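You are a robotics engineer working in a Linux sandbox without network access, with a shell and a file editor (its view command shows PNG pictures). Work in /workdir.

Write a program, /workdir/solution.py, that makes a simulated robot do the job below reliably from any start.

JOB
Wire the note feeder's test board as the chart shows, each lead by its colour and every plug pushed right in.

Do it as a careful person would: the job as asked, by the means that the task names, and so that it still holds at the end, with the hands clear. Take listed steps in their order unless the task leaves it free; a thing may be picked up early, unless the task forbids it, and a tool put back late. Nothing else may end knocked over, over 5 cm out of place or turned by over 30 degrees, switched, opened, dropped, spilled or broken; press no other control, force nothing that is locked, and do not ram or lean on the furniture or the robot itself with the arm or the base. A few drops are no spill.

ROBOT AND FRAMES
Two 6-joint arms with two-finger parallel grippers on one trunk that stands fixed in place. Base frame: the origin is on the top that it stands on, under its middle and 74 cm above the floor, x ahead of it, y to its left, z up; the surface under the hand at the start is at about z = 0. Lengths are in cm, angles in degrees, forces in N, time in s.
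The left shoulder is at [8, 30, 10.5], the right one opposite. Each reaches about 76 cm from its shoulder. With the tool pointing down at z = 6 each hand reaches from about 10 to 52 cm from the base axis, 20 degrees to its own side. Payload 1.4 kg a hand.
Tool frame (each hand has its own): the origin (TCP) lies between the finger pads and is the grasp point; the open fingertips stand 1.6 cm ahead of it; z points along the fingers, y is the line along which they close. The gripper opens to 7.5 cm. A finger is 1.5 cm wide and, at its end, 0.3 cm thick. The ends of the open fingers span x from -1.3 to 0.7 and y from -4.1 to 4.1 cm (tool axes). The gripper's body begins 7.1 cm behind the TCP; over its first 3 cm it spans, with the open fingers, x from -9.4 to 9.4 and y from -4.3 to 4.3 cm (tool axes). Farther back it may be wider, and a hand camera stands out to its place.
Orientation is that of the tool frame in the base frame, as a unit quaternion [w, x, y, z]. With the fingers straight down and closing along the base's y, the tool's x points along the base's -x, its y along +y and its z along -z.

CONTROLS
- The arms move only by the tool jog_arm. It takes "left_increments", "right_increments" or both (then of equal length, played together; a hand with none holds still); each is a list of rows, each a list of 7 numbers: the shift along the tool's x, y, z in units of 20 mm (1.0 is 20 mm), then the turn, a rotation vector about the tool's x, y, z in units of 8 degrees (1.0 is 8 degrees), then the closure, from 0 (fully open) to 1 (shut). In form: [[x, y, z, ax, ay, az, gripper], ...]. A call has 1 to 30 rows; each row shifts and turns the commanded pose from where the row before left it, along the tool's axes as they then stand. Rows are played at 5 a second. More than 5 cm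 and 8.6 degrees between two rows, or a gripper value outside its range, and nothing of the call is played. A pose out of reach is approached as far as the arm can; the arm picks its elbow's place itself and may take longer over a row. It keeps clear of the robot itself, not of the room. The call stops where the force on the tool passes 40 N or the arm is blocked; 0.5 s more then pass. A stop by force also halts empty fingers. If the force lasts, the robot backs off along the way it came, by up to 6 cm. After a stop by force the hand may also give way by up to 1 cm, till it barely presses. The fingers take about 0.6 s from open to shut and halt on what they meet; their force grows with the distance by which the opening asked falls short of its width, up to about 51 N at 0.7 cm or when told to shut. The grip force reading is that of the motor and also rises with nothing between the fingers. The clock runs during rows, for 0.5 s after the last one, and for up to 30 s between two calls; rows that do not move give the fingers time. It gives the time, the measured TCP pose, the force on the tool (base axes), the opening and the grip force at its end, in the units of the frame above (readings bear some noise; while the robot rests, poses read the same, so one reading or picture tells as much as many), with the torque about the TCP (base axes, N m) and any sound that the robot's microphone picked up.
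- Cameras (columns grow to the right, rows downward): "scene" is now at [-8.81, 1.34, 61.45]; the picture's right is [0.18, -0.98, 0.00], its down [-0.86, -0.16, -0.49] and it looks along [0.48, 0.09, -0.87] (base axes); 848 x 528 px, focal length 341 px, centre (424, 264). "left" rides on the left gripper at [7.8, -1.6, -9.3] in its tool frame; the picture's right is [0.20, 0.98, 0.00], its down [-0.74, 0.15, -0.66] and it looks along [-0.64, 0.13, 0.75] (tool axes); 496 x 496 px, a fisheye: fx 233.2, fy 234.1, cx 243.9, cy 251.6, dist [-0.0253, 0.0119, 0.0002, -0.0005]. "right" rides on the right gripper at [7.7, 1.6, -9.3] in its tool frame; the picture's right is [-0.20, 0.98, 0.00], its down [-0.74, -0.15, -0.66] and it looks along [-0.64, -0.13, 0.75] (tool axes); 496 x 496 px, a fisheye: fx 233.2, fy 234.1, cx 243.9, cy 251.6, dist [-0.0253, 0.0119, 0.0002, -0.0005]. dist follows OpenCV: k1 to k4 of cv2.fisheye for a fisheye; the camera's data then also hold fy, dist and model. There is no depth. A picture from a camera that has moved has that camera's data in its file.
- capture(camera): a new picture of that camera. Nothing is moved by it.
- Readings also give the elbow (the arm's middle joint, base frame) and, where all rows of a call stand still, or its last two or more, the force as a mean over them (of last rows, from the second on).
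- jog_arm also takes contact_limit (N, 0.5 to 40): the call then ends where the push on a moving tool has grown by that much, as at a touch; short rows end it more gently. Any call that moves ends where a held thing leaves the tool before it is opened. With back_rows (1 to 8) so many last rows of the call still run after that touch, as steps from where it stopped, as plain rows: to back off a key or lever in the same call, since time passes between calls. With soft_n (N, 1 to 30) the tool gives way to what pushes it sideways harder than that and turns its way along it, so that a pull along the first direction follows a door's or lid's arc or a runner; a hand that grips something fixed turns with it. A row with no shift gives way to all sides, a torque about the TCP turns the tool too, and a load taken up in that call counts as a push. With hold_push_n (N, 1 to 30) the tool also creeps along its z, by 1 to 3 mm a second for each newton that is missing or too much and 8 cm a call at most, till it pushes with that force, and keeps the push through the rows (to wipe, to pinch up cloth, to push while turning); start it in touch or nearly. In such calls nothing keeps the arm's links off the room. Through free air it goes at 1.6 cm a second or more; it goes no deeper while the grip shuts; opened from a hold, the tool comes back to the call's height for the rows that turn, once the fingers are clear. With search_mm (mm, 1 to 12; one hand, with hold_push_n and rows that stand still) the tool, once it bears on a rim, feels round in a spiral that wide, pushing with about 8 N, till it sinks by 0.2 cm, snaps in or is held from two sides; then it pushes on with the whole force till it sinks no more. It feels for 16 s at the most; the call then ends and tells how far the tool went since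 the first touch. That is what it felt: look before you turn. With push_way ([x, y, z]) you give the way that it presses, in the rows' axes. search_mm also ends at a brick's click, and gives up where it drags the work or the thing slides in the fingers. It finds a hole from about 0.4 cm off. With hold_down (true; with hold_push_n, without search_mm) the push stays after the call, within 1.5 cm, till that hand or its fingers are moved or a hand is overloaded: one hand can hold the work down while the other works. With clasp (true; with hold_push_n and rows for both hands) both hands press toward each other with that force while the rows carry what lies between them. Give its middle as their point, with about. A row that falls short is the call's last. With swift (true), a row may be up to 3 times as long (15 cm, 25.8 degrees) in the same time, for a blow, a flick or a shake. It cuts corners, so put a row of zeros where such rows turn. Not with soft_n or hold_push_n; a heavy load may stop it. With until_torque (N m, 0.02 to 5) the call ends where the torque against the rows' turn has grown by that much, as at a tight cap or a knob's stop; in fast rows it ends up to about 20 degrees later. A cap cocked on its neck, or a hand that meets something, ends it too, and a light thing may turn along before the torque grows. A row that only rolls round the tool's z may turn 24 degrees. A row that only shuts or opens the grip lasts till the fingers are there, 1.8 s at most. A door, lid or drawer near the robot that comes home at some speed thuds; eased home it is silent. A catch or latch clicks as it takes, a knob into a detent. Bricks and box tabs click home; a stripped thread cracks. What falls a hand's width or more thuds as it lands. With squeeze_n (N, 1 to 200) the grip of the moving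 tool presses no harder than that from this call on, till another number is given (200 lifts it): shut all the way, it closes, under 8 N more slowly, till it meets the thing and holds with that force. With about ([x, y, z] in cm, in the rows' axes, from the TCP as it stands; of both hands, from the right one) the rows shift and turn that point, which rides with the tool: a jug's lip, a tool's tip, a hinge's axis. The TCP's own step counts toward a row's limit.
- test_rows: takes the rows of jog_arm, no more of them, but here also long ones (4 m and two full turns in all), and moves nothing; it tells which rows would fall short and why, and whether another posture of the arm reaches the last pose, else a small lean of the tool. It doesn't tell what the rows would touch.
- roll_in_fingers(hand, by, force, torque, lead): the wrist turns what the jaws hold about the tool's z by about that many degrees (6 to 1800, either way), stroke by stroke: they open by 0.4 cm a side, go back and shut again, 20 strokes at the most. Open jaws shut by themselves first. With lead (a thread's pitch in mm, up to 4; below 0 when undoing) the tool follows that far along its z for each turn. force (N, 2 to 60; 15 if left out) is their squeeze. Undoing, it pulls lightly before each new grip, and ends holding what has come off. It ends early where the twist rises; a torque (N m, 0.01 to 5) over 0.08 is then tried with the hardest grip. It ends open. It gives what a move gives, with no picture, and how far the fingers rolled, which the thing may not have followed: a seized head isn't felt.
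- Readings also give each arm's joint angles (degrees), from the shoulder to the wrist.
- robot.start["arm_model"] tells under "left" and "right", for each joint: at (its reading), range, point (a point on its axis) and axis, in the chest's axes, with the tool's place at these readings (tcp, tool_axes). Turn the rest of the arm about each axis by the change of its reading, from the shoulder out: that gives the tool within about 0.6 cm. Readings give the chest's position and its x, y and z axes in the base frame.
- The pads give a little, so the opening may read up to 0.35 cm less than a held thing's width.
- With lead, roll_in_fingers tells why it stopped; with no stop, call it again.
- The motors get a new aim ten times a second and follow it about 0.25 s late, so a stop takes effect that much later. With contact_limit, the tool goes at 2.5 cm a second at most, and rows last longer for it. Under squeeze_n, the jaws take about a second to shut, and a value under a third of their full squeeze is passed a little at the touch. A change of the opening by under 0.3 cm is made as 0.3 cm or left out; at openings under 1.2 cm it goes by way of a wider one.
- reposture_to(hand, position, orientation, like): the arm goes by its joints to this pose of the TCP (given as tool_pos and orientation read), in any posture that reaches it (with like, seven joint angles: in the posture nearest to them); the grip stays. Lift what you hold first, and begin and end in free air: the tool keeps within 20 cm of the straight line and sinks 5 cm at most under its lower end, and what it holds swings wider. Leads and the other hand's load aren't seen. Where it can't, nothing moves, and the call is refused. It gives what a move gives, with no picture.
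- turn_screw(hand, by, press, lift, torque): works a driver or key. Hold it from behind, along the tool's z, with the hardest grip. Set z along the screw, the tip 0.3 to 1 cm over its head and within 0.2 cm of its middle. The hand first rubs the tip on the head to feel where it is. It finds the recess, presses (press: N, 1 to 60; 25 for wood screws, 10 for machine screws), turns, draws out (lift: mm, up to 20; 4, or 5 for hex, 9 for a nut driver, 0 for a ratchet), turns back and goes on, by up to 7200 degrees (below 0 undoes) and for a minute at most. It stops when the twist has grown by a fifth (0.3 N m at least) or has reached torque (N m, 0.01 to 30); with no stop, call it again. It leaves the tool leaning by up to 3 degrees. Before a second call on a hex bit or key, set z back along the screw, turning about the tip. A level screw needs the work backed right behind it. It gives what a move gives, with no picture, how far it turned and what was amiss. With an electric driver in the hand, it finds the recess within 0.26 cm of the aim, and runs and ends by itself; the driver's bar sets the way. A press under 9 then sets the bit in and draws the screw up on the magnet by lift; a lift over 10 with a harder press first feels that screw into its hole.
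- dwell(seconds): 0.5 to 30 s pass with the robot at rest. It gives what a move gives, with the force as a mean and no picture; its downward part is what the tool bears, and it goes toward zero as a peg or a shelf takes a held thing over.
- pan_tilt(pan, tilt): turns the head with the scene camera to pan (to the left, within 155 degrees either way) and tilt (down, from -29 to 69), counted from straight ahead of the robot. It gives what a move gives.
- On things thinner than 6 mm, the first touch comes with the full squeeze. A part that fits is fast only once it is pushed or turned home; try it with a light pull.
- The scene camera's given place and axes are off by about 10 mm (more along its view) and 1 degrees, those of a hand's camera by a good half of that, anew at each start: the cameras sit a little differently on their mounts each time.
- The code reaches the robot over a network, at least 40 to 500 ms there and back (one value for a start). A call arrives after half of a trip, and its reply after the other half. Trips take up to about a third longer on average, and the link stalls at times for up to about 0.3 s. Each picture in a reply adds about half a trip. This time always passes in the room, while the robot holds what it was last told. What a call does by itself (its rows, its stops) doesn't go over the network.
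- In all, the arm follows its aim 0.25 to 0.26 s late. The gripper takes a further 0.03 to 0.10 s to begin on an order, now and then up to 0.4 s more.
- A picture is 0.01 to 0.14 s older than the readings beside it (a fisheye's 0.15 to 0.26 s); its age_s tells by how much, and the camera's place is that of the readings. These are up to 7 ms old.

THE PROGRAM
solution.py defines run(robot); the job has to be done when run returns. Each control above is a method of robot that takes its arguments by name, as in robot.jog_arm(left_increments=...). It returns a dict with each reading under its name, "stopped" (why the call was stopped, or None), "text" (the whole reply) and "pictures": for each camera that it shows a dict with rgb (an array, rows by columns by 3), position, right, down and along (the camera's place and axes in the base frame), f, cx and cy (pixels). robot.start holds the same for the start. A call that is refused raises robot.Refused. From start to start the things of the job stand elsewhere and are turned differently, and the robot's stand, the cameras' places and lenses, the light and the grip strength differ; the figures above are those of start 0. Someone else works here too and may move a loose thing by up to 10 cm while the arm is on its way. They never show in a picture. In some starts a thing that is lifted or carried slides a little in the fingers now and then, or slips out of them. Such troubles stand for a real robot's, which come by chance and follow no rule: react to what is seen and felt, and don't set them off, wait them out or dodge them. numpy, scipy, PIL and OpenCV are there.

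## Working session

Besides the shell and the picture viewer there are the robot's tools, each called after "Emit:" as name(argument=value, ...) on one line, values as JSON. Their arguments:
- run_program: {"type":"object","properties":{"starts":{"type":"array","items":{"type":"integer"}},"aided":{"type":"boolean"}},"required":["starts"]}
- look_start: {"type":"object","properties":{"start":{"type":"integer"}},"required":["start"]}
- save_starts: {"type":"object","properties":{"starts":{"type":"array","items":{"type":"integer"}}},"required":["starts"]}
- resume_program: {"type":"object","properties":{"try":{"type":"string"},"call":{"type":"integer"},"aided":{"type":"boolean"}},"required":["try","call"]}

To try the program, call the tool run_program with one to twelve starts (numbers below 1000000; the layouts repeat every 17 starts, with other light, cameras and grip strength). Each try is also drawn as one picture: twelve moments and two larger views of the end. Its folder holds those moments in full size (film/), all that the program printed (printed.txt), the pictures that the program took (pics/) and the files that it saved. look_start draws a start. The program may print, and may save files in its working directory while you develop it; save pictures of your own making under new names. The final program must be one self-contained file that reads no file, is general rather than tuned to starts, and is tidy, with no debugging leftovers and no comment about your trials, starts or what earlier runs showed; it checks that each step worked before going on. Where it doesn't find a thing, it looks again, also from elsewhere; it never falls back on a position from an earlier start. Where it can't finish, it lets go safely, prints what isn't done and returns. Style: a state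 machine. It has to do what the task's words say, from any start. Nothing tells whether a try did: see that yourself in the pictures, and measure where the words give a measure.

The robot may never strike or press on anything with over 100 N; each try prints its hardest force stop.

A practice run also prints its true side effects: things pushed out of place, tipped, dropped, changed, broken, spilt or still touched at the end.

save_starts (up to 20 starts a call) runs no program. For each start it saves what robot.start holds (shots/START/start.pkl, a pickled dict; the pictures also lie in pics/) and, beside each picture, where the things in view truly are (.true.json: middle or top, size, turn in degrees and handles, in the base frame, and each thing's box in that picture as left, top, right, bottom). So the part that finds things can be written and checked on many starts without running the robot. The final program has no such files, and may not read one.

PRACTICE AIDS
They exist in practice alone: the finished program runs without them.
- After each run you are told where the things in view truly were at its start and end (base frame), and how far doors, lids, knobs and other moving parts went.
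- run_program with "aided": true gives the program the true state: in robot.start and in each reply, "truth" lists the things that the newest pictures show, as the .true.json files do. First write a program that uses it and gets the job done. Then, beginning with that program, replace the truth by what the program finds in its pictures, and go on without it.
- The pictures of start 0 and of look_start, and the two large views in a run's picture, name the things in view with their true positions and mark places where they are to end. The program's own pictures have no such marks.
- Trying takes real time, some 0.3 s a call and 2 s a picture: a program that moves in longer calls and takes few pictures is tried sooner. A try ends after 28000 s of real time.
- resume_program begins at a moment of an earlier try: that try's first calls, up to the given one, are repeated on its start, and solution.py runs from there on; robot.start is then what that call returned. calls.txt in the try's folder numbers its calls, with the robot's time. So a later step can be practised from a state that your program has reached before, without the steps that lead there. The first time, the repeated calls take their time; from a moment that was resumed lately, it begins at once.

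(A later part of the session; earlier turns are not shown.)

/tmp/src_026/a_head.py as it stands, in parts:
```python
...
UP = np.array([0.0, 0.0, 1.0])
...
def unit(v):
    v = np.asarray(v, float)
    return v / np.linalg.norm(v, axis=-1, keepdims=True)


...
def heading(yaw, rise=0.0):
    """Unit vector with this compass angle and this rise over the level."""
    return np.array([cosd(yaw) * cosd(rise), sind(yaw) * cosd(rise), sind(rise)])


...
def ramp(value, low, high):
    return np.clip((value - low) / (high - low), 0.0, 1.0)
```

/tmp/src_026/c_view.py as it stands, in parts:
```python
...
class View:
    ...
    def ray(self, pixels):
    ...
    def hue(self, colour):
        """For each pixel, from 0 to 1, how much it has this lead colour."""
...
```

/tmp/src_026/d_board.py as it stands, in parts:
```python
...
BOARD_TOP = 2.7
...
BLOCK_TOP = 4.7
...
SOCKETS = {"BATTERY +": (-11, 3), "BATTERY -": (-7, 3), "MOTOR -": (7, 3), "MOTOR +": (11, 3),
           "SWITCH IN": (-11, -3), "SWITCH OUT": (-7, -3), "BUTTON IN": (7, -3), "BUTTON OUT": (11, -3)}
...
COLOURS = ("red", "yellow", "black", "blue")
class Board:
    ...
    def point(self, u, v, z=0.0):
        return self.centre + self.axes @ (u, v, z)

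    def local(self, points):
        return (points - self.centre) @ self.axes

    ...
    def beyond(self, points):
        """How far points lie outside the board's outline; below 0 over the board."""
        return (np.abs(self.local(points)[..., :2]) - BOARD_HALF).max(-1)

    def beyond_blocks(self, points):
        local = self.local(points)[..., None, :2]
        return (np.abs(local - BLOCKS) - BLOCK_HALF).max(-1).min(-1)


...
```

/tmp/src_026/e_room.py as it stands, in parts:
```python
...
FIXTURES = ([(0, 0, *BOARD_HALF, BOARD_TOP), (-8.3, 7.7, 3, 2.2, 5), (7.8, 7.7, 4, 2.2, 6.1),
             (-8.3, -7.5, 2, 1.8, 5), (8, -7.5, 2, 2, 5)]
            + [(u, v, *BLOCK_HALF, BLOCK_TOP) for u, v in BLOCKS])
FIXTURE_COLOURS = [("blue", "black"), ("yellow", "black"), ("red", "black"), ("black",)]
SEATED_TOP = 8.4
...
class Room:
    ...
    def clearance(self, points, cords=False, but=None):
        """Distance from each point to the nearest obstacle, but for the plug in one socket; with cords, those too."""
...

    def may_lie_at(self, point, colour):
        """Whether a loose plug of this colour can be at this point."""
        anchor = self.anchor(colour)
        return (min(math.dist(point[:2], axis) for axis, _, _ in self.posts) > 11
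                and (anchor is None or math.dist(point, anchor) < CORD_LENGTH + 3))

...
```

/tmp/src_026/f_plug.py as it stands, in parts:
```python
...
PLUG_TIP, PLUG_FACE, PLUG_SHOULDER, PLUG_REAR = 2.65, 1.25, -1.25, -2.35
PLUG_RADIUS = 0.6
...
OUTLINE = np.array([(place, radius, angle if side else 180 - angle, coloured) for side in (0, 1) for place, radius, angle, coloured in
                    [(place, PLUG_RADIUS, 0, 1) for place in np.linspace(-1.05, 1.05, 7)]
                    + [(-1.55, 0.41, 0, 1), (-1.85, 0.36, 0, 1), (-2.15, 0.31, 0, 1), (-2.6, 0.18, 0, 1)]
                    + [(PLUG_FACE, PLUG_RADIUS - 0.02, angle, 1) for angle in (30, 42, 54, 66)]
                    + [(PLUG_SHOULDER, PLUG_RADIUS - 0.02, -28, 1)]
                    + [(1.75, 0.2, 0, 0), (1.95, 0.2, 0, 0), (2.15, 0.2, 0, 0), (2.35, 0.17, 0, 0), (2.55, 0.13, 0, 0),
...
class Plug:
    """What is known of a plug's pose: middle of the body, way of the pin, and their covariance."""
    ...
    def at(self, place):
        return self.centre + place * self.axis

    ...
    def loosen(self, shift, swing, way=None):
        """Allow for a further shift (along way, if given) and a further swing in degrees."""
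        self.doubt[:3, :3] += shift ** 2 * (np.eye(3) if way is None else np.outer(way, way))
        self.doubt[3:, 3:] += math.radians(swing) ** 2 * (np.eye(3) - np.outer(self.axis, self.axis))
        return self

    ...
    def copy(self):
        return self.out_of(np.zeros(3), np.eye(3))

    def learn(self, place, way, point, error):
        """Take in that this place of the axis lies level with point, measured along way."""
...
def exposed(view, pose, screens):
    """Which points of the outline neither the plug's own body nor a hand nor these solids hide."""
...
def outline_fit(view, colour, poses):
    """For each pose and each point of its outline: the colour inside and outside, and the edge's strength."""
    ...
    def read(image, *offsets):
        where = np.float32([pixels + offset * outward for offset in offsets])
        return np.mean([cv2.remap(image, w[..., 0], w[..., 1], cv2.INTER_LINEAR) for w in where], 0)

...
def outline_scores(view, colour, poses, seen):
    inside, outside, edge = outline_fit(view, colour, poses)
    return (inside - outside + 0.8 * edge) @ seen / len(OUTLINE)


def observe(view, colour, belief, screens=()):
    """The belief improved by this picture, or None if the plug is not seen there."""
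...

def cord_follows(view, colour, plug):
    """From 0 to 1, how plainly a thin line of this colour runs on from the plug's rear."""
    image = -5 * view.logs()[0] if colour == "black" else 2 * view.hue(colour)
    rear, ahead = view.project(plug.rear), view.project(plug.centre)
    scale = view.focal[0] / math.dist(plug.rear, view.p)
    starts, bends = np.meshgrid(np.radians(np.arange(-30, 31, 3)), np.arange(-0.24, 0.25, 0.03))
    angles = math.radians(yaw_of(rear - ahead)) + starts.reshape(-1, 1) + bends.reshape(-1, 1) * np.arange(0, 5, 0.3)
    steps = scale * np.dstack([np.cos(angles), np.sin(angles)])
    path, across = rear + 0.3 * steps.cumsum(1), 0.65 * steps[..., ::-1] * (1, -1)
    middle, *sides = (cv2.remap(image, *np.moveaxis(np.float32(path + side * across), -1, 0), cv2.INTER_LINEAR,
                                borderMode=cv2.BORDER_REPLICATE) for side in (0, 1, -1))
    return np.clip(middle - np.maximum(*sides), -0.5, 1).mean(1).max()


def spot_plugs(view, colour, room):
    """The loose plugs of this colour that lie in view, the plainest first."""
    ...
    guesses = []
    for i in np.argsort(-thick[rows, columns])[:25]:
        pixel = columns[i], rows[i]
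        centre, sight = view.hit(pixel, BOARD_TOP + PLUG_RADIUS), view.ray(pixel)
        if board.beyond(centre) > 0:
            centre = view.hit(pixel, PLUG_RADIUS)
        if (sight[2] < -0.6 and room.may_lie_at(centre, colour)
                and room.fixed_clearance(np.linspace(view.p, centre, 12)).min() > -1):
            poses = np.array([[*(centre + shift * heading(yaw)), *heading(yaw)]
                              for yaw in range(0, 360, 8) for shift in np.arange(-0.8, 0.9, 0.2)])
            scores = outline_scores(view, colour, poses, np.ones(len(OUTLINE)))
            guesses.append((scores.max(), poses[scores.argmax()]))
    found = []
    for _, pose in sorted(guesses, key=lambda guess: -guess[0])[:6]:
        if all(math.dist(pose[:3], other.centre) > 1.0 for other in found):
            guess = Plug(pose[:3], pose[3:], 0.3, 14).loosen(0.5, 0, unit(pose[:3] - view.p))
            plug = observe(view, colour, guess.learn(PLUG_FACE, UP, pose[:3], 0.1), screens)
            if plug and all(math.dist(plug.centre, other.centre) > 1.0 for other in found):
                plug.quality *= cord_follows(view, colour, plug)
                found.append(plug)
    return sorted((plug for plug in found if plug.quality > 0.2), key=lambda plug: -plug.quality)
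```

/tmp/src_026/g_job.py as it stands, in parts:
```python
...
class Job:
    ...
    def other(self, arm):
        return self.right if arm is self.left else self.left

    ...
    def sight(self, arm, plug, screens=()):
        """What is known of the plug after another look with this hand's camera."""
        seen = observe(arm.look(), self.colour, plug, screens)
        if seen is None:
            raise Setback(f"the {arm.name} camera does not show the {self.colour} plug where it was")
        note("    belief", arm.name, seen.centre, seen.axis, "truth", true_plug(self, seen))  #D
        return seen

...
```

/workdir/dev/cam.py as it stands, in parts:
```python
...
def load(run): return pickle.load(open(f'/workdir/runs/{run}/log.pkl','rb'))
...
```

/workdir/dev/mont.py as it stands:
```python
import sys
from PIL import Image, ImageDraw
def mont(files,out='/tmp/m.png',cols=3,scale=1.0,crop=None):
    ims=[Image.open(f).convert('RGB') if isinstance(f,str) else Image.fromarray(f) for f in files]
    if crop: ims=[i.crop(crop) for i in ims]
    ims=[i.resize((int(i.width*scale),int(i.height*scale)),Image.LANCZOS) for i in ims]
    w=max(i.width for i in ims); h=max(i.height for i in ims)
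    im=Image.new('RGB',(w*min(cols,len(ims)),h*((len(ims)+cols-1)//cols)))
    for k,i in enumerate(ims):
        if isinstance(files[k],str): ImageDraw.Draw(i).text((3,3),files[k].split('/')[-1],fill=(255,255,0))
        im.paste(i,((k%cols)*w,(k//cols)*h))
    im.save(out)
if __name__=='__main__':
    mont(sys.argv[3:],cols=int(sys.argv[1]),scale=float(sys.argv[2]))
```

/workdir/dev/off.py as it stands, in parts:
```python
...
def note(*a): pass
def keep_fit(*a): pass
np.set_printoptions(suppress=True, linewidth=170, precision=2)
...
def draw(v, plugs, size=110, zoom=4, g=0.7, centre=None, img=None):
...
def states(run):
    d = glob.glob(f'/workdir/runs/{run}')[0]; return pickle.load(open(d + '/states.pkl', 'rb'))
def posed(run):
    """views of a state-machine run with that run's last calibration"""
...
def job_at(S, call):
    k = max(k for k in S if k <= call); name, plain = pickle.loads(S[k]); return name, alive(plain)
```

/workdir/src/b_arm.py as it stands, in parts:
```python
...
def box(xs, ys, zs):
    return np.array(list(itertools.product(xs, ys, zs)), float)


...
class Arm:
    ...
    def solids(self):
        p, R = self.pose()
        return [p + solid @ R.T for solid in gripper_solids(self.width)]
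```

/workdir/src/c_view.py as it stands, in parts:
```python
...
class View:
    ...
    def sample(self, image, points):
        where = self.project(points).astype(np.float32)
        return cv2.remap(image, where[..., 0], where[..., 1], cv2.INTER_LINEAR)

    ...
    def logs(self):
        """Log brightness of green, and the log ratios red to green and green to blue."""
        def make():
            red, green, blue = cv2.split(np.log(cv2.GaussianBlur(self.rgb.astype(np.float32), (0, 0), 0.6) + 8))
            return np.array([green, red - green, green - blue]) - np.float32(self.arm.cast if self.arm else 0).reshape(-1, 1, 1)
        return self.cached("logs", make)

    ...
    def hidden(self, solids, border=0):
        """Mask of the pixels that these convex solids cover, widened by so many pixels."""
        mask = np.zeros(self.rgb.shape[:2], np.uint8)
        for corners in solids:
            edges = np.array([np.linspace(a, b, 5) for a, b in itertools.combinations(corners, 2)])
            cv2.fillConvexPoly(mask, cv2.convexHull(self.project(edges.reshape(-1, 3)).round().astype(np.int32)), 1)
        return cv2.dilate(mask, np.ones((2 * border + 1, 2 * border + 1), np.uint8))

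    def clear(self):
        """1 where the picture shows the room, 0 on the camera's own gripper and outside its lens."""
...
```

View /tmp/m.png

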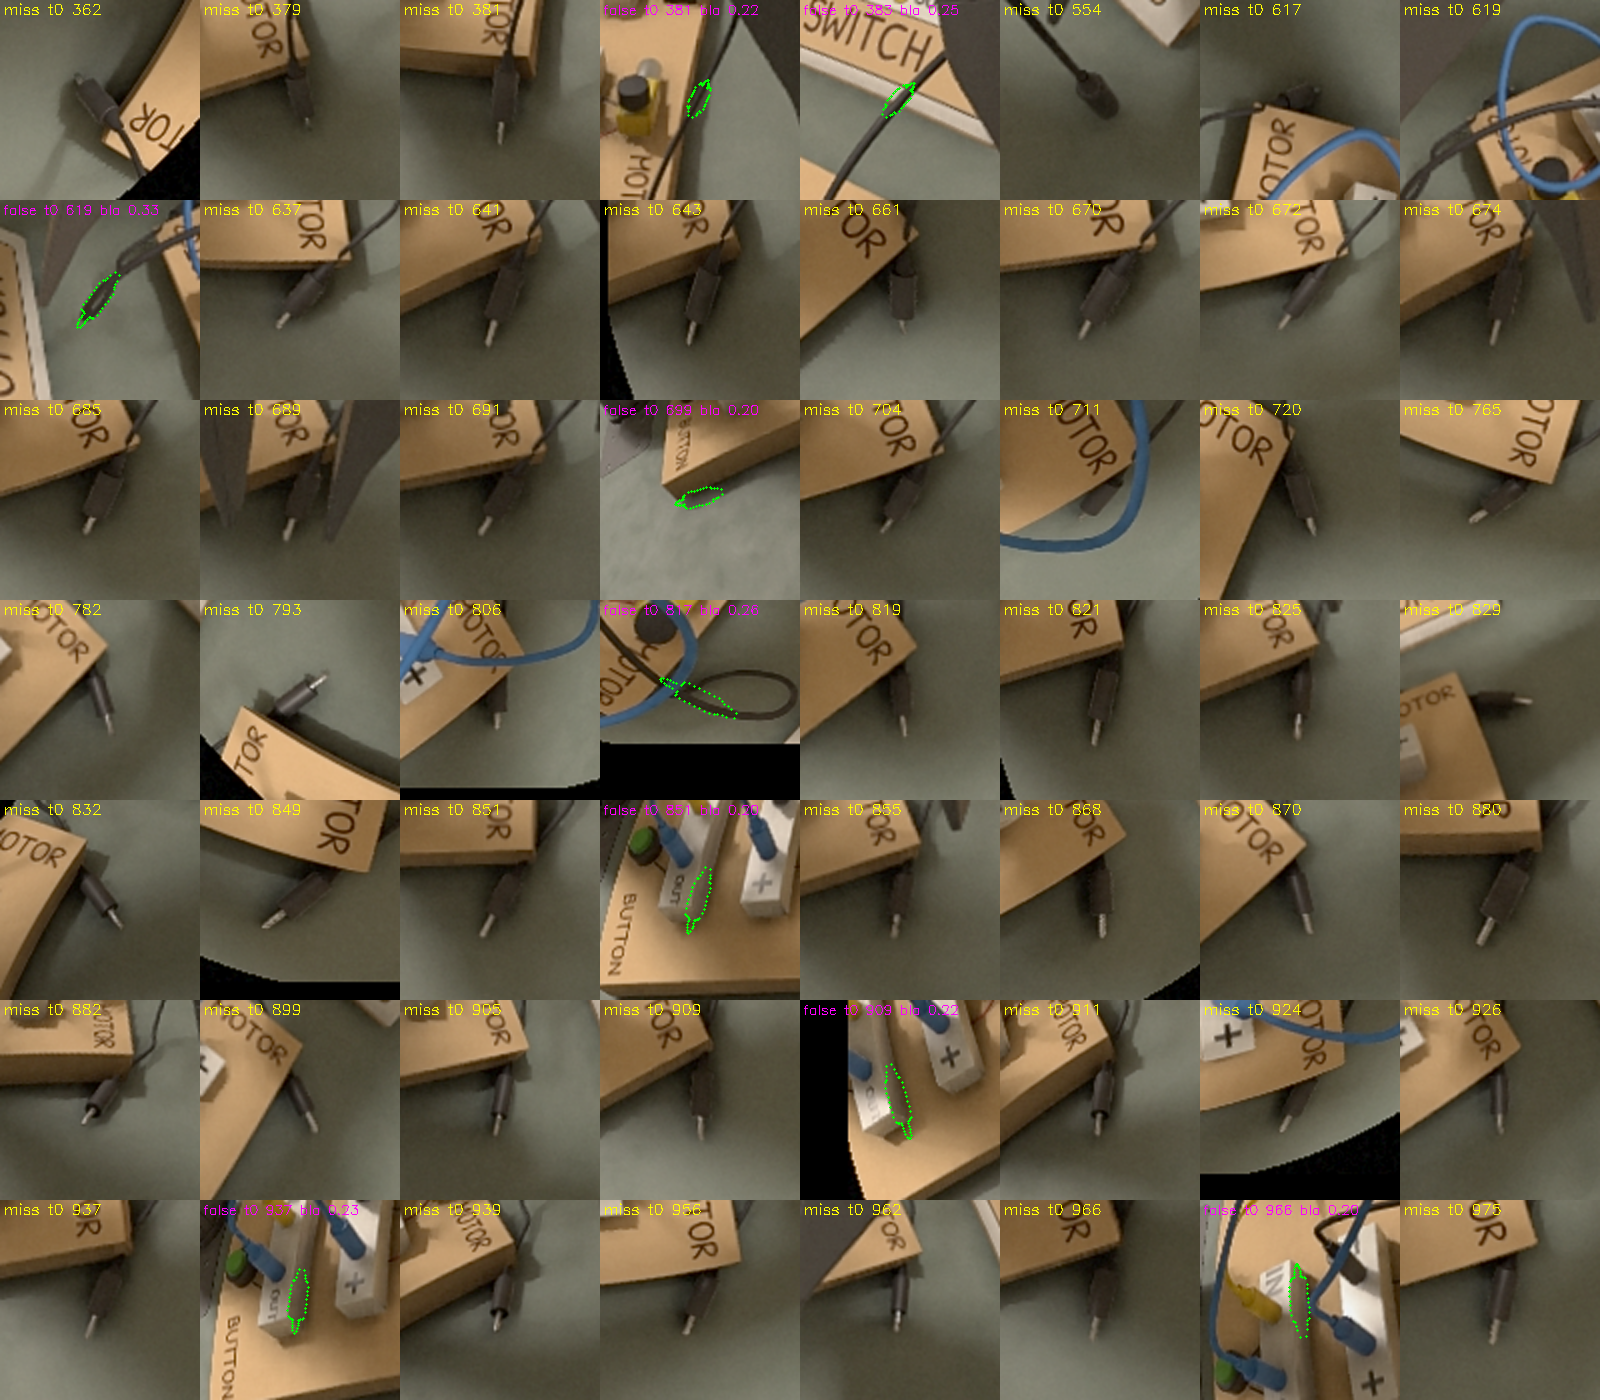

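```bash
cd /workdir && python3 - <<'E'
p='src/f_plug.py'; s=open(p).read()
a=s.index('            poses = np.array([[*(centre + shift'); b=s.index('    found = []')
s=s[:a]+'''            poses = np.array([[*(centre + rise * sight / sight[2] + shift * axis), *axis]
                              for pitch, rise in ((0, 0), (-35, 1.0)) for yaw in range(0, 360, 10)
                              for axis in [heading(yaw, pitch)] for shift in np.arange(-0.8, 0.9, 0.2)])
            scores = outline_scores(view, colour, poses, np.ones(len(OUTLINE)))
            guesses.append((scores.max(), poses[scores.argmax()]))
'''+s[b:]
s=s.replace('''guess.learn(PLUG_FACE, UP, pose[:3], 0.1), screens)''','''guess.learn(PLUG_FACE, UP, guess.at(PLUG_FACE), 0.1), screens)''')
s=s.replace('''                plug.quality *= cord_follows''','''                keep_cand(view, colour, plug, screens)  #D
                plug.quality *= cord_follows''')
open(p,'w').write(s)
E
echo "def keep_cand(*a): pass" >> dev/harness.py; sed -i 's/^def keep_fit(\*a): pass/def keep_fit(*a): pass\ndef keep_cand(*a): pass/' dev/off.py
cd dev && cat > t37.py <<'E'
"""t37.py out run...: candidate features"""
exec(open('/workdir/dev/off.py').read())
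import re
D=[]
def keep_cand(v,c,p,screens):
    pose=np.r_[p.centre,p.axis]; seen=exposed(v,pose,screens); (i,),(o,),(e,)=outline_fit(v,c,pose[None])
    a=unit(np.cross(p.axis,p.centre-v.p)); G=np.array([[p.at(s)+t*a for s in np.arange(-3,3.6,0.1)] for t in np.arange(-1.2,1.21,0.1)])
    d=min([np.linalg.norm(np.cross(p.centre-t,unit(t-v.p))) for t in T]+[9])
    D.append(dict(run=run,call=v.call,c=c,d=d,q=p.quality,cord=cord_follows(v,c,p),seen=seen,i=i,o=o,e=e,hue=v.sample(v.hue(c),G),lev=v.sample(v.logs()[0],G),dist=math.dist(p.centre,v.p),pose=pose,im=draw(v,[p],size=80,zoom=2)))
for run in sys.argv[2:]:
    A,V,log,B,TB=posed(run); S=states(run)
    calls=[int(m.group(1)) for m in re.finditer(r'look_over \w+ \[[^\]]*\] (\d+)',open(f'/workdir/runs/{run}/notes.txt').read())]
    for v in V:
        if v.call not in calls: continue
        _,job=job_at(S,v.call-1); room=job.room; tb=[t for t in v.truth if 'board' in t['name']]
        if tb and math.dist(tb[0]['centre'][:2],TB.centre[:2])>1 or math.dist(room.board.centre,B.centre)>1 and 0: continue
        if math.dist(room.board.centre,TB.centre)>3: continue
        for c in COLOURS:
            if sum(x==c for x in room.seated.values())==2: continue
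            T=[room.board.point(*TB.local(np.array(t['centre']))) for t in v.truth if t['name']==c+' plug' and not(5.3<t['centre'][2]<6.5)]
            spot_plugs(v,c,room)
        v.cache.clear()
pickle.dump(D,open(sys.argv[1],'wb')); print(len(D))
E
(OMP_NUM_THREADS=1 python3 t37.py /tmp/c1.pkl 026_start0 & OMP_NUM_THREADS=1 python3 t37.py /tmp/c2.pkl 026_start2 026_start5 026_start8; wait)
```

```text
245
693
```

```bash
cd /workdir/dev && cat > t38.py <<'E'
exec(open('/workdir/dev/off.py').read())
D=pickle.load(open('/tmp/c1.pkl','rb'))+pickle.load(open('/tmp/c2.pkl','rb'))
pl,ra,an,co=OUTLINE.T; side=(ra==0.6); rel=(pl<-1.4)&(pl>-2.5); face=(pl==1.25); pin=co==0
S=np.arange(-3,3.6,0.1); T=np.arange(-1.2,1.21,0.1)
def m(x,k,d): w=k&d['seen']; return x[w].sum()/max(w.sum(),k.sum()*0.6)
def reg(a,s0,s1,t0,t1): return a[np.ix_((abs(T)>=t0-.01)&(abs(T)<=t1+.01),(S>=s0-.01)&(S<=s1+.01))].mean()
for d in D:
    f=d['i']-d['o']; d['f']=dict(q=d['q'],cord=d['cord'],side=m(f,side,d),sideE=m(d['e'],side,d),rel=m(f,rel,d),face=m(f,face,d),pinE=m(d['e'],pin,d),
      fill=reg(d['hue'],-1,1,0,0.4),ahead=reg(d['hue'],1.7,3,0,0.5),bright=reg(d['lev'],1.7,2.5,0,0.1)-reg(d['lev'],-1,1,0,0.4),pinC=abs(reg(d['lev'],1.7,2.5,0,0.1)-reg(d['lev'],1.7,2.5,0.4,0.6)))
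if __name__=='__main__':
  for c in COLOURS:
    P=[d for d in D if d['c']==c and d['d']<0.7]; N=[d for d in D if d['c']==c and d['d']>1.5]; print(c,len(P),len(N))
    for k in D[0]['f']: print(f'   {k:7s}',np.percentile([d['f'][k] for d in P],[5,25,50,90]),np.percentile([d['f'][k] for d in N],[10,50,75,95,100]))
E
python3 t38.py
```

```text
red 24 51
   q       [0.56 0.63 0.66 0.75] [0.1  0.22 0.39 0.53 0.6 ]
   cord    [0.65 1.   1.   1.  ] [0.03 0.47 0.94 1.   1.  ]
   side    [0.9  0.92 0.94 0.96] [0.31 0.45 0.69 0.9  0.95]
   sideE   [0.65 0.77 0.79 0.86] [0.19 0.43 0.71 0.86 0.89]
   rel     [0.52 0.91 0.94 0.96] [0.   0.   0.51 0.73 0.79]
   face    [0.76 0.9  0.93 0.95] [0.07 0.44 0.72 0.89 0.97]
   pinE    [0.21 0.33 0.44 0.67] [0.   0.   0.33 0.47 0.62]
   fill    [0.99 1.   1.   1.  ] [0.29 0.53 0.79 0.89 0.96]
   ahead   [0.   0.   0.01 0.1 ] [0.08 0.43 0.72 0.88 0.96]
   bright  [0.02 0.34 0.55 0.8 ] [-0.49 -0.2   0.01  0.47  0.98]
   pinC    [0.01 0.09 0.28 0.67] [0.05 0.47 0.65 0.84 0.99]
yellow 38 57
   q       [0.43 0.58 0.61 0.68] [0.08 0.12 0.15 0.25 0.35]
   cord    [0.11 0.83 0.94 1.  ] [0.03 0.37 0.65 1.   1.  ]
   side    [0.71 0.74 0.78 0.89] [0.2  0.34 0.41 0.59 0.78]
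   sideE   [0.7  0.8  0.84 0.88] [0.22 0.41 0.58 0.73 0.83]
   rel     [0.46 0.8  0.83 0.9 ] [0.   0.   0.3  0.67 0.82]
   face    [0.58 0.74 0.77 0.83] [0.12 0.29 0.42 0.53 0.69]
   pinE    [0.24 0.34 0.52 0.66] [0.   0.16 0.38 0.54 0.56]
   fill    [0.88 0.96 0.97 1.  ] [0.24 0.55 0.74 0.88 0.92]
   ahead   [0.   0.   0.   0.07] [0.2  0.38 0.56 0.81 0.9 ]
   bright  [-0.73 -0.52 -0.33  0.01] [-0.25  0.01  0.32  0.55  0.68]
   pinC    [0.05 0.23 0.37 0.63] [0.07 0.32 0.52 0.77 0.97]
black 138 557
   q       [0.17 0.22 0.28 0.44] [0.1  0.17 0.23 0.43 0.64]
   cord    [-0.04  0.34  0.77  1.  ] [0.06 0.52 0.82 1.   1.  ]
   side    [0.57 0.71 0.78 0.89] [0.25 0.47 0.64 0.87 0.99]
   sideE   [0.25 0.35 0.45 0.7 ] [0.2  0.44 0.6  0.78 0.92]
   rel     [0.   0.38 0.61 0.88] [0.   0.   0.34 0.8  0.96]
   face    [0.47 0.76 0.82 0.93] [0.16 0.51 0.67 0.85 0.99]
   pinE    [0.   0.2  0.39 0.58] [0.   0.01 0.21 0.42 0.65]
   fill    [0.81 0.96 0.99 1.  ] [0.34 0.64 0.82 0.99 1.  ]
   ahead   [0.03 0.12 0.21 0.63] [0.03 0.47 0.67 0.94 1.  ]
   bright  [-0.19  0.21  0.6   1.02] [-0.29  0.01  0.13  0.59  1.46]
   pinC    [0.02 0.14 0.32 0.83] [0.02 0.16 0.35 0.71 1.43]
blue 20 22
   q       [0.41 0.51 0.55 0.59] [0.09 0.11 0.14 0.15 0.16]
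   cord    [0. 1. 1. 1.] [0.31 0.62 0.93 1.   1.  ]
   side    [0.85 0.88 0.92 0.94] [0.29 0.36 0.4  0.44 0.46]
   sideE   [0.59 0.64 0.69 0.76] [0.18 0.35 0.41 0.45 0.62]
   rel     [0.18 0.39 0.89 0.94] [0.   0.39 0.55 0.66 0.86]
   face    [0.68 0.81 0.87 0.92] [0.13 0.33 0.37 0.45 0.48]
   pinE    [0.15 0.27 0.37 0.55] [0.   0.11 0.48 0.65 0.66]
   fill    [0.95 0.96 0.97 1.  ] [0.31 0.37 0.45 0.57 0.65]
   ahead   [0.   0.   0.03 0.63] [0.01 0.36 0.38 0.49 0.6 ]
   bright  [-0.02  0.02  0.11  0.45] [-0.22  0.01  0.08  0.24  0.41]
   pinC    [0.01 0.13 0.32 0.51] [0.01 0.07 0.09 0.47 0.8 ]
```

```bash
cd /workdir/dev && cat > t39.py <<'E'
exec(open('t38.py').read().split("if __name__")[0])
from scipy.optimize import minimize
E=[d for d in D if d['d']<0.7 or d['d']>1.5]; y=np.array([d['d']<0.7 for d in E]); K=list(E[0]['f']); X=np.array([[d['f'][k] for k in K] for d in E]); blk=np.array([d['c']=='black' for d in E])
X[:,K.index('bright')]=np.abs(X[:,K.index('bright')]).clip(0,0.7)
def fit(keys):
    Z=np.c_[X[:,[K.index(k) for k in keys]],np.ones(len(X))]
    r=minimize(lambda w:np.logaddexp(0,-(2*y-1)*(Z@w)).sum()+0.02*(w[:-1]**2).sum(),np.zeros(Z.shape[1])); s=Z@r.x
    return r,s
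keys=[]
for _ in range(7):
    k=min((k for k in K if k not in keys),key=lambda k:fit(keys+[k])[0].fun); keys.append(k); r,s=fit(keys)
    print(keys,round(r.fun),r.x.round(1),'miss',((s<0)&y).sum(),'false',((s>0)&~y).sum())
r,s=fit(keys[:6]); ims=[]
for i in list(np.argsort(np.where(y,-99,s))[::-1][:30])+list(np.argsort(np.where(y,s,99))[:30]):
    im=E[i]['im'].copy(); cv2.putText(im,f"{'T' if y[i] else 'F'} {E[i]['run'][-1]} {E[i]['call']} {s[i]:.1f}",(3,14),0,0.45,(255,255,0)); ims.append(im)
mont(ims,cols=10,scale=1,out='/tmp/m.png')
E
python3 t39.py
```

```text
['fill'] 239 [ 18.2 -17. ] miss 29 false 67
['fill', 'pinE'] 148 [ 18.5   9.1 -19. ] miss 38 false 18
['fill', 'pinE', 'side'] 129 [ 13.5  10.6   6.1 -19.3] miss 31 false 20
['fill', 'pinE', 'side', 'ahead'] 103 [ 12.5   6.8   8.4  -4.3 -17.2] miss 24 false 12
['fill', 'pinE', 'side', 'ahead', 'cord'] 102 [ 12.7   6.7   8.3  -4.1   0.8 -17.8] miss 24 false 11
['fill', 'pinE', 'side', 'ahead', 'cord', 'sideE'] 101 [ 13.1   6.8   7.6  -4.2   0.8   1.3 -18.3] miss 25 false 11
['fill', 'pinE', 'side', 'ahead', 'cord', 'sideE', 'bright'] 100 [ 12.9   6.7   7.3  -3.8   0.8   1.4   1.  -18.3] miss 25 false 10
```

View /tmp/m.png

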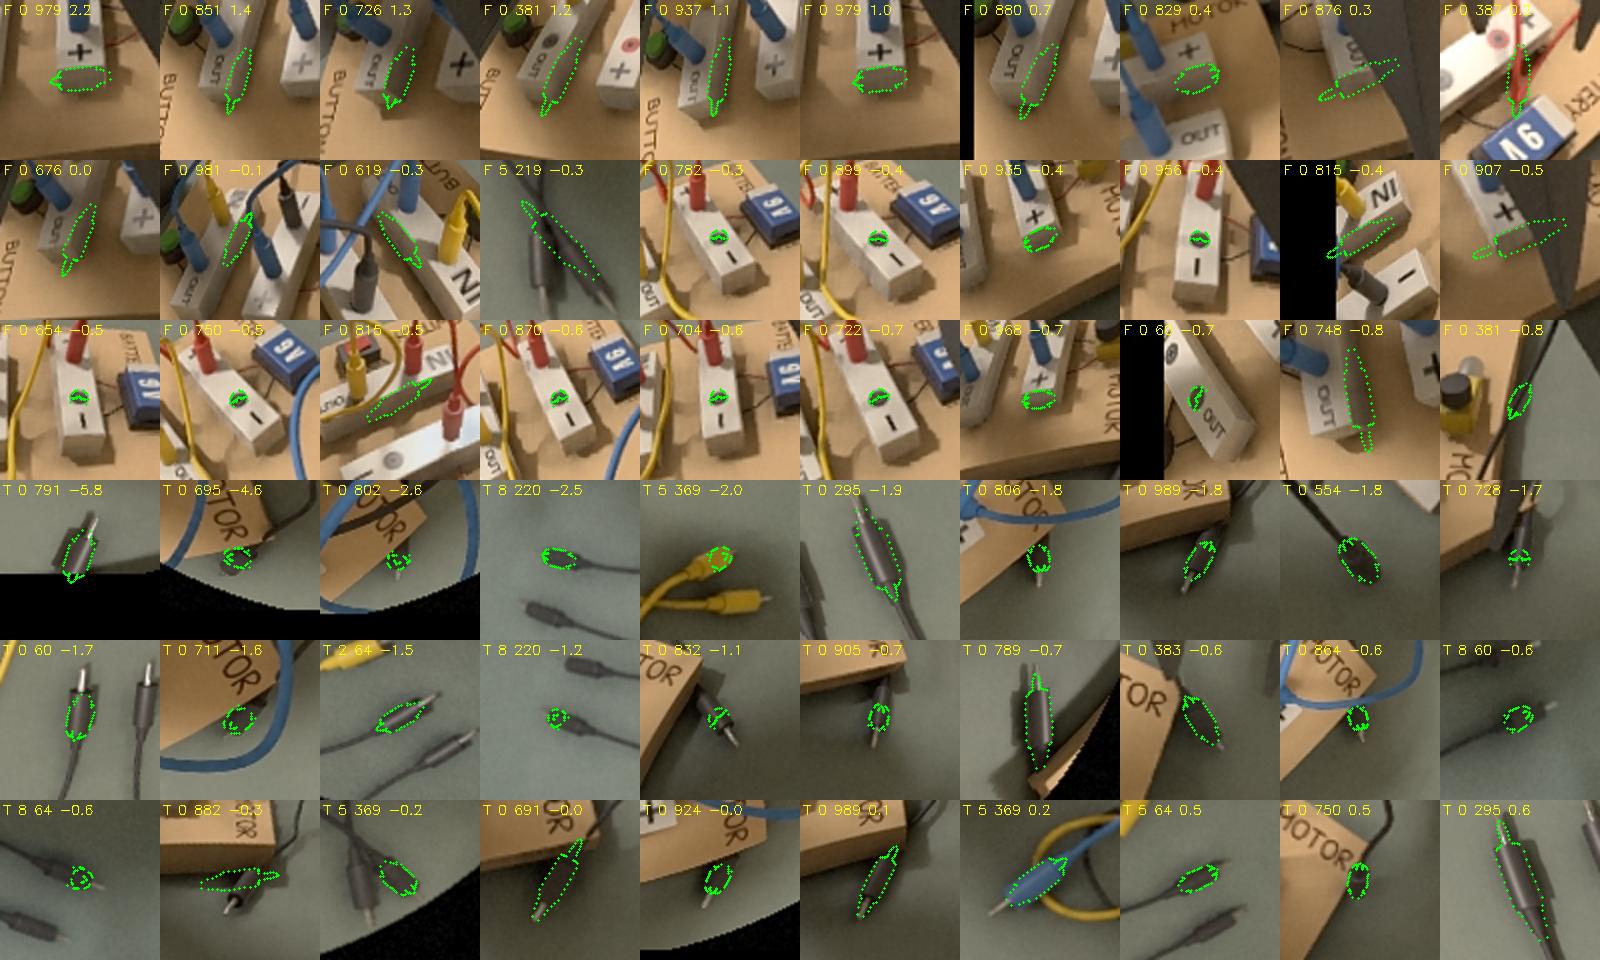

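```bash
cd /workdir && python3 - <<'E'
p='src/f_plug.py'; s=open(p).read()
a=s.index('def cord_follows')
s=s[:a]+'''def likeness(view, colour, poses):
    """How much each pose looks like a loose plug: its outline, a filled body, a cord behind it and none ahead."""
    def hue_along(first, last):
        return view.sample(view.hue(colour), poses[:, None, :3] + np.linspace(first, last, 6)[:, None] * poses[:, None, 3:]).mean(1)

    end_on = np.abs((unit(poses[:, :3] - view.p) * poses[:, 3:]).sum(1))
    return (outline_scores(view, colour, poses, np.ones(len(OUTLINE))) + 0.5 * hue_along(-1.1, 1.1)
            + 0.2 * hue_along(-2.4, -3.6) - 0.35 * hue_along(2.7, 4.0) - ramp(end_on, 0.65, 1.0))


def spot_plugs(view, colour, room):
    """The loose plugs of this colour that lie in view, the plainest first."""
    screens = room.lookalikes(colour)
    hue = view.hue(colour) * view.clear() * (1 - view.hidden(screens))
    thick = cv2.GaussianBlur(hue, (0, 0), 2.5) - 0.7 * cv2.GaussianBlur(hue, (0, 0), 10)
    rows, columns = np.nonzero((thick > 0.3) & (thick == ndimage.maximum_filter(thick, 13)))
    guesses = []
    for i in np.argsort(-thick[rows, columns])[:40]:
        sight = view.ray((columns[i], rows[i]))
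        centre = room.resting_place(view.p, sight) if sight[2] < -0.6 else None
        if centre is not None and room.may_lie_at(centre, colour):
            poses = np.array([[*(centre + rise * sight / sight[2] + shift * axis), *axis]
                              for pitch, rise in ((0, 0), (-30, 0.9)) for yaw in range(0, 360, 10)
                              for axis in [heading(yaw, pitch)] for shift in np.arange(-0.8, 0.9, 0.2)])
            scores = likeness(view, colour, poses) + 0.15 * poses[:, 5]
            guesses.append((scores.max(), poses[scores.argmax()]))
    found = []
    for _, pose in sorted(guesses, key=lambda guess: -guess[0])[:6]:
        if all(math.dist(pose[:3], other.centre) > 1.0 for other in found):
            guess = Plug(pose[:3], pose[3:], 0.3, 14).loosen(0.5, 0, unit(pose[:3] - view.p))
            plug = observe(view, colour, guess.learn(PLUG_FACE, UP, guess.at(PLUG_FACE), 0.1), screens)
            if plug and all(math.dist(plug.centre, other.centre) > 1.0 for other in found):
                plug.quality = likeness(view, colour, np.r_[plug.centre, plug.axis][None])[0]
                keep_cand(view, colour, plug, screens)  #D
                found.append(plug)
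    return sorted((plug for plug in found if plug.quality > 1.1), key=lambda plug: -plug.quality)


'''
open(p,'w').write(s)
p='src/e_room.py'; s=open(p).read()
s=s.replace('''    def may_lie_at(self''','''    def lookalikes(self, colour):
        """The fixtures and seated plugs that have this colour too, as solids."""
        boxes = [fixture for fixture, tints in zip(FIXTURES[1:], FIXTURE_COLOURS) if colour in tints]
        boxes += [(*SOCKETS[name], 0.7, 0.7, SEATED_TOP) for name, tint in self.seated.items() if tint == colour]
        return [self.board.centre + box((u - du, u + du), (v - dv, v + dv), (BOARD_TOP, top)) @ self.board.axes.T
                for u, v, du, dv, top in boxes]

    def resting_place(self, eye, sight):
        """Where a plug seen along this line lies on the table, the board or a block; None if it is in their sides."""
        line = eye + np.outer((eye[2] - np.array([BLOCK_TOP, BOARD_TOP, 0]) - PLUG_RADIUS) / -sight[2], sight)
        level = 0 if self.board.beyond_blocks(line[0]) < 0 else 1 if self.board.beyond(line[1]) < 0 else 2
        return line[level] if self.clearance(np.linspace(eye, line[level], 40)).min() > 0.1 else None

    def may_lie_at(self''')
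open(p,'w').write(s)
E
cd dev; sed -i 's/cord=cord_follows(v,c,p)/cord=0/' t37.py; (OMP_NUM_THREADS=1 python3 t37.py /tmp/c1.pkl 026_start0 & OMP_NUM_THREADS=1 python3 t37.py /tmp/c2.pkl 026_start2 026_start5 026_start8; wait)
cat > t40.py <<'E'
exec(open('t38.py').read().split("if __name__")[0])
E=[d for d in D if d['d']<0.7 or d['d']>1.5]; y=np.array([d['d']<0.7 for d in E]); s=np.array([d['q'] for d in E]); ims=[]
for c in COLOURS:
    k=np.array([d['c']==c for d in E]); print(c,(k&y).sum(),np.percentile(s[k&y],[0,5,25,50,90]),(k&~y).sum(),np.percentile(s[k&~y],[50,90,97,100]))
for i in list(np.argsort(np.where(y,-99,s))[::-1][:20])+list(np.argsort(np.where(y,s,99))[:50]):
    im=E[i]['im'].copy(); cv2.putText(im,f"{'T' if y[i] else 'F'} {E[i]['run'][-1]} {E[i]['call']} {s[i]:.2f}",(3,14),0,0.45,(255,255,0)); ims.append(im)
mont(ims,cols=10,scale=1,out='/tmp/m.png')
E
python3 t40.py
```

```text
201
565
red 21 [1.53 1.66 1.84 1.88 1.92] 39 [0.64 0.86 1.19 1.45]
yellow 38 [0.72 1.37 1.69 1.75 1.82] 53 [0.71 0.92 1.01 1.05]
black 120 [0.32 1.07 1.26 1.36 1.56] 427 [0.77 1.07 1.24 1.6 ]
blue 16 [1.01 1.26 1.72 1.76 1.82] 22 [0.79 0.98 1.13 1.35]
```

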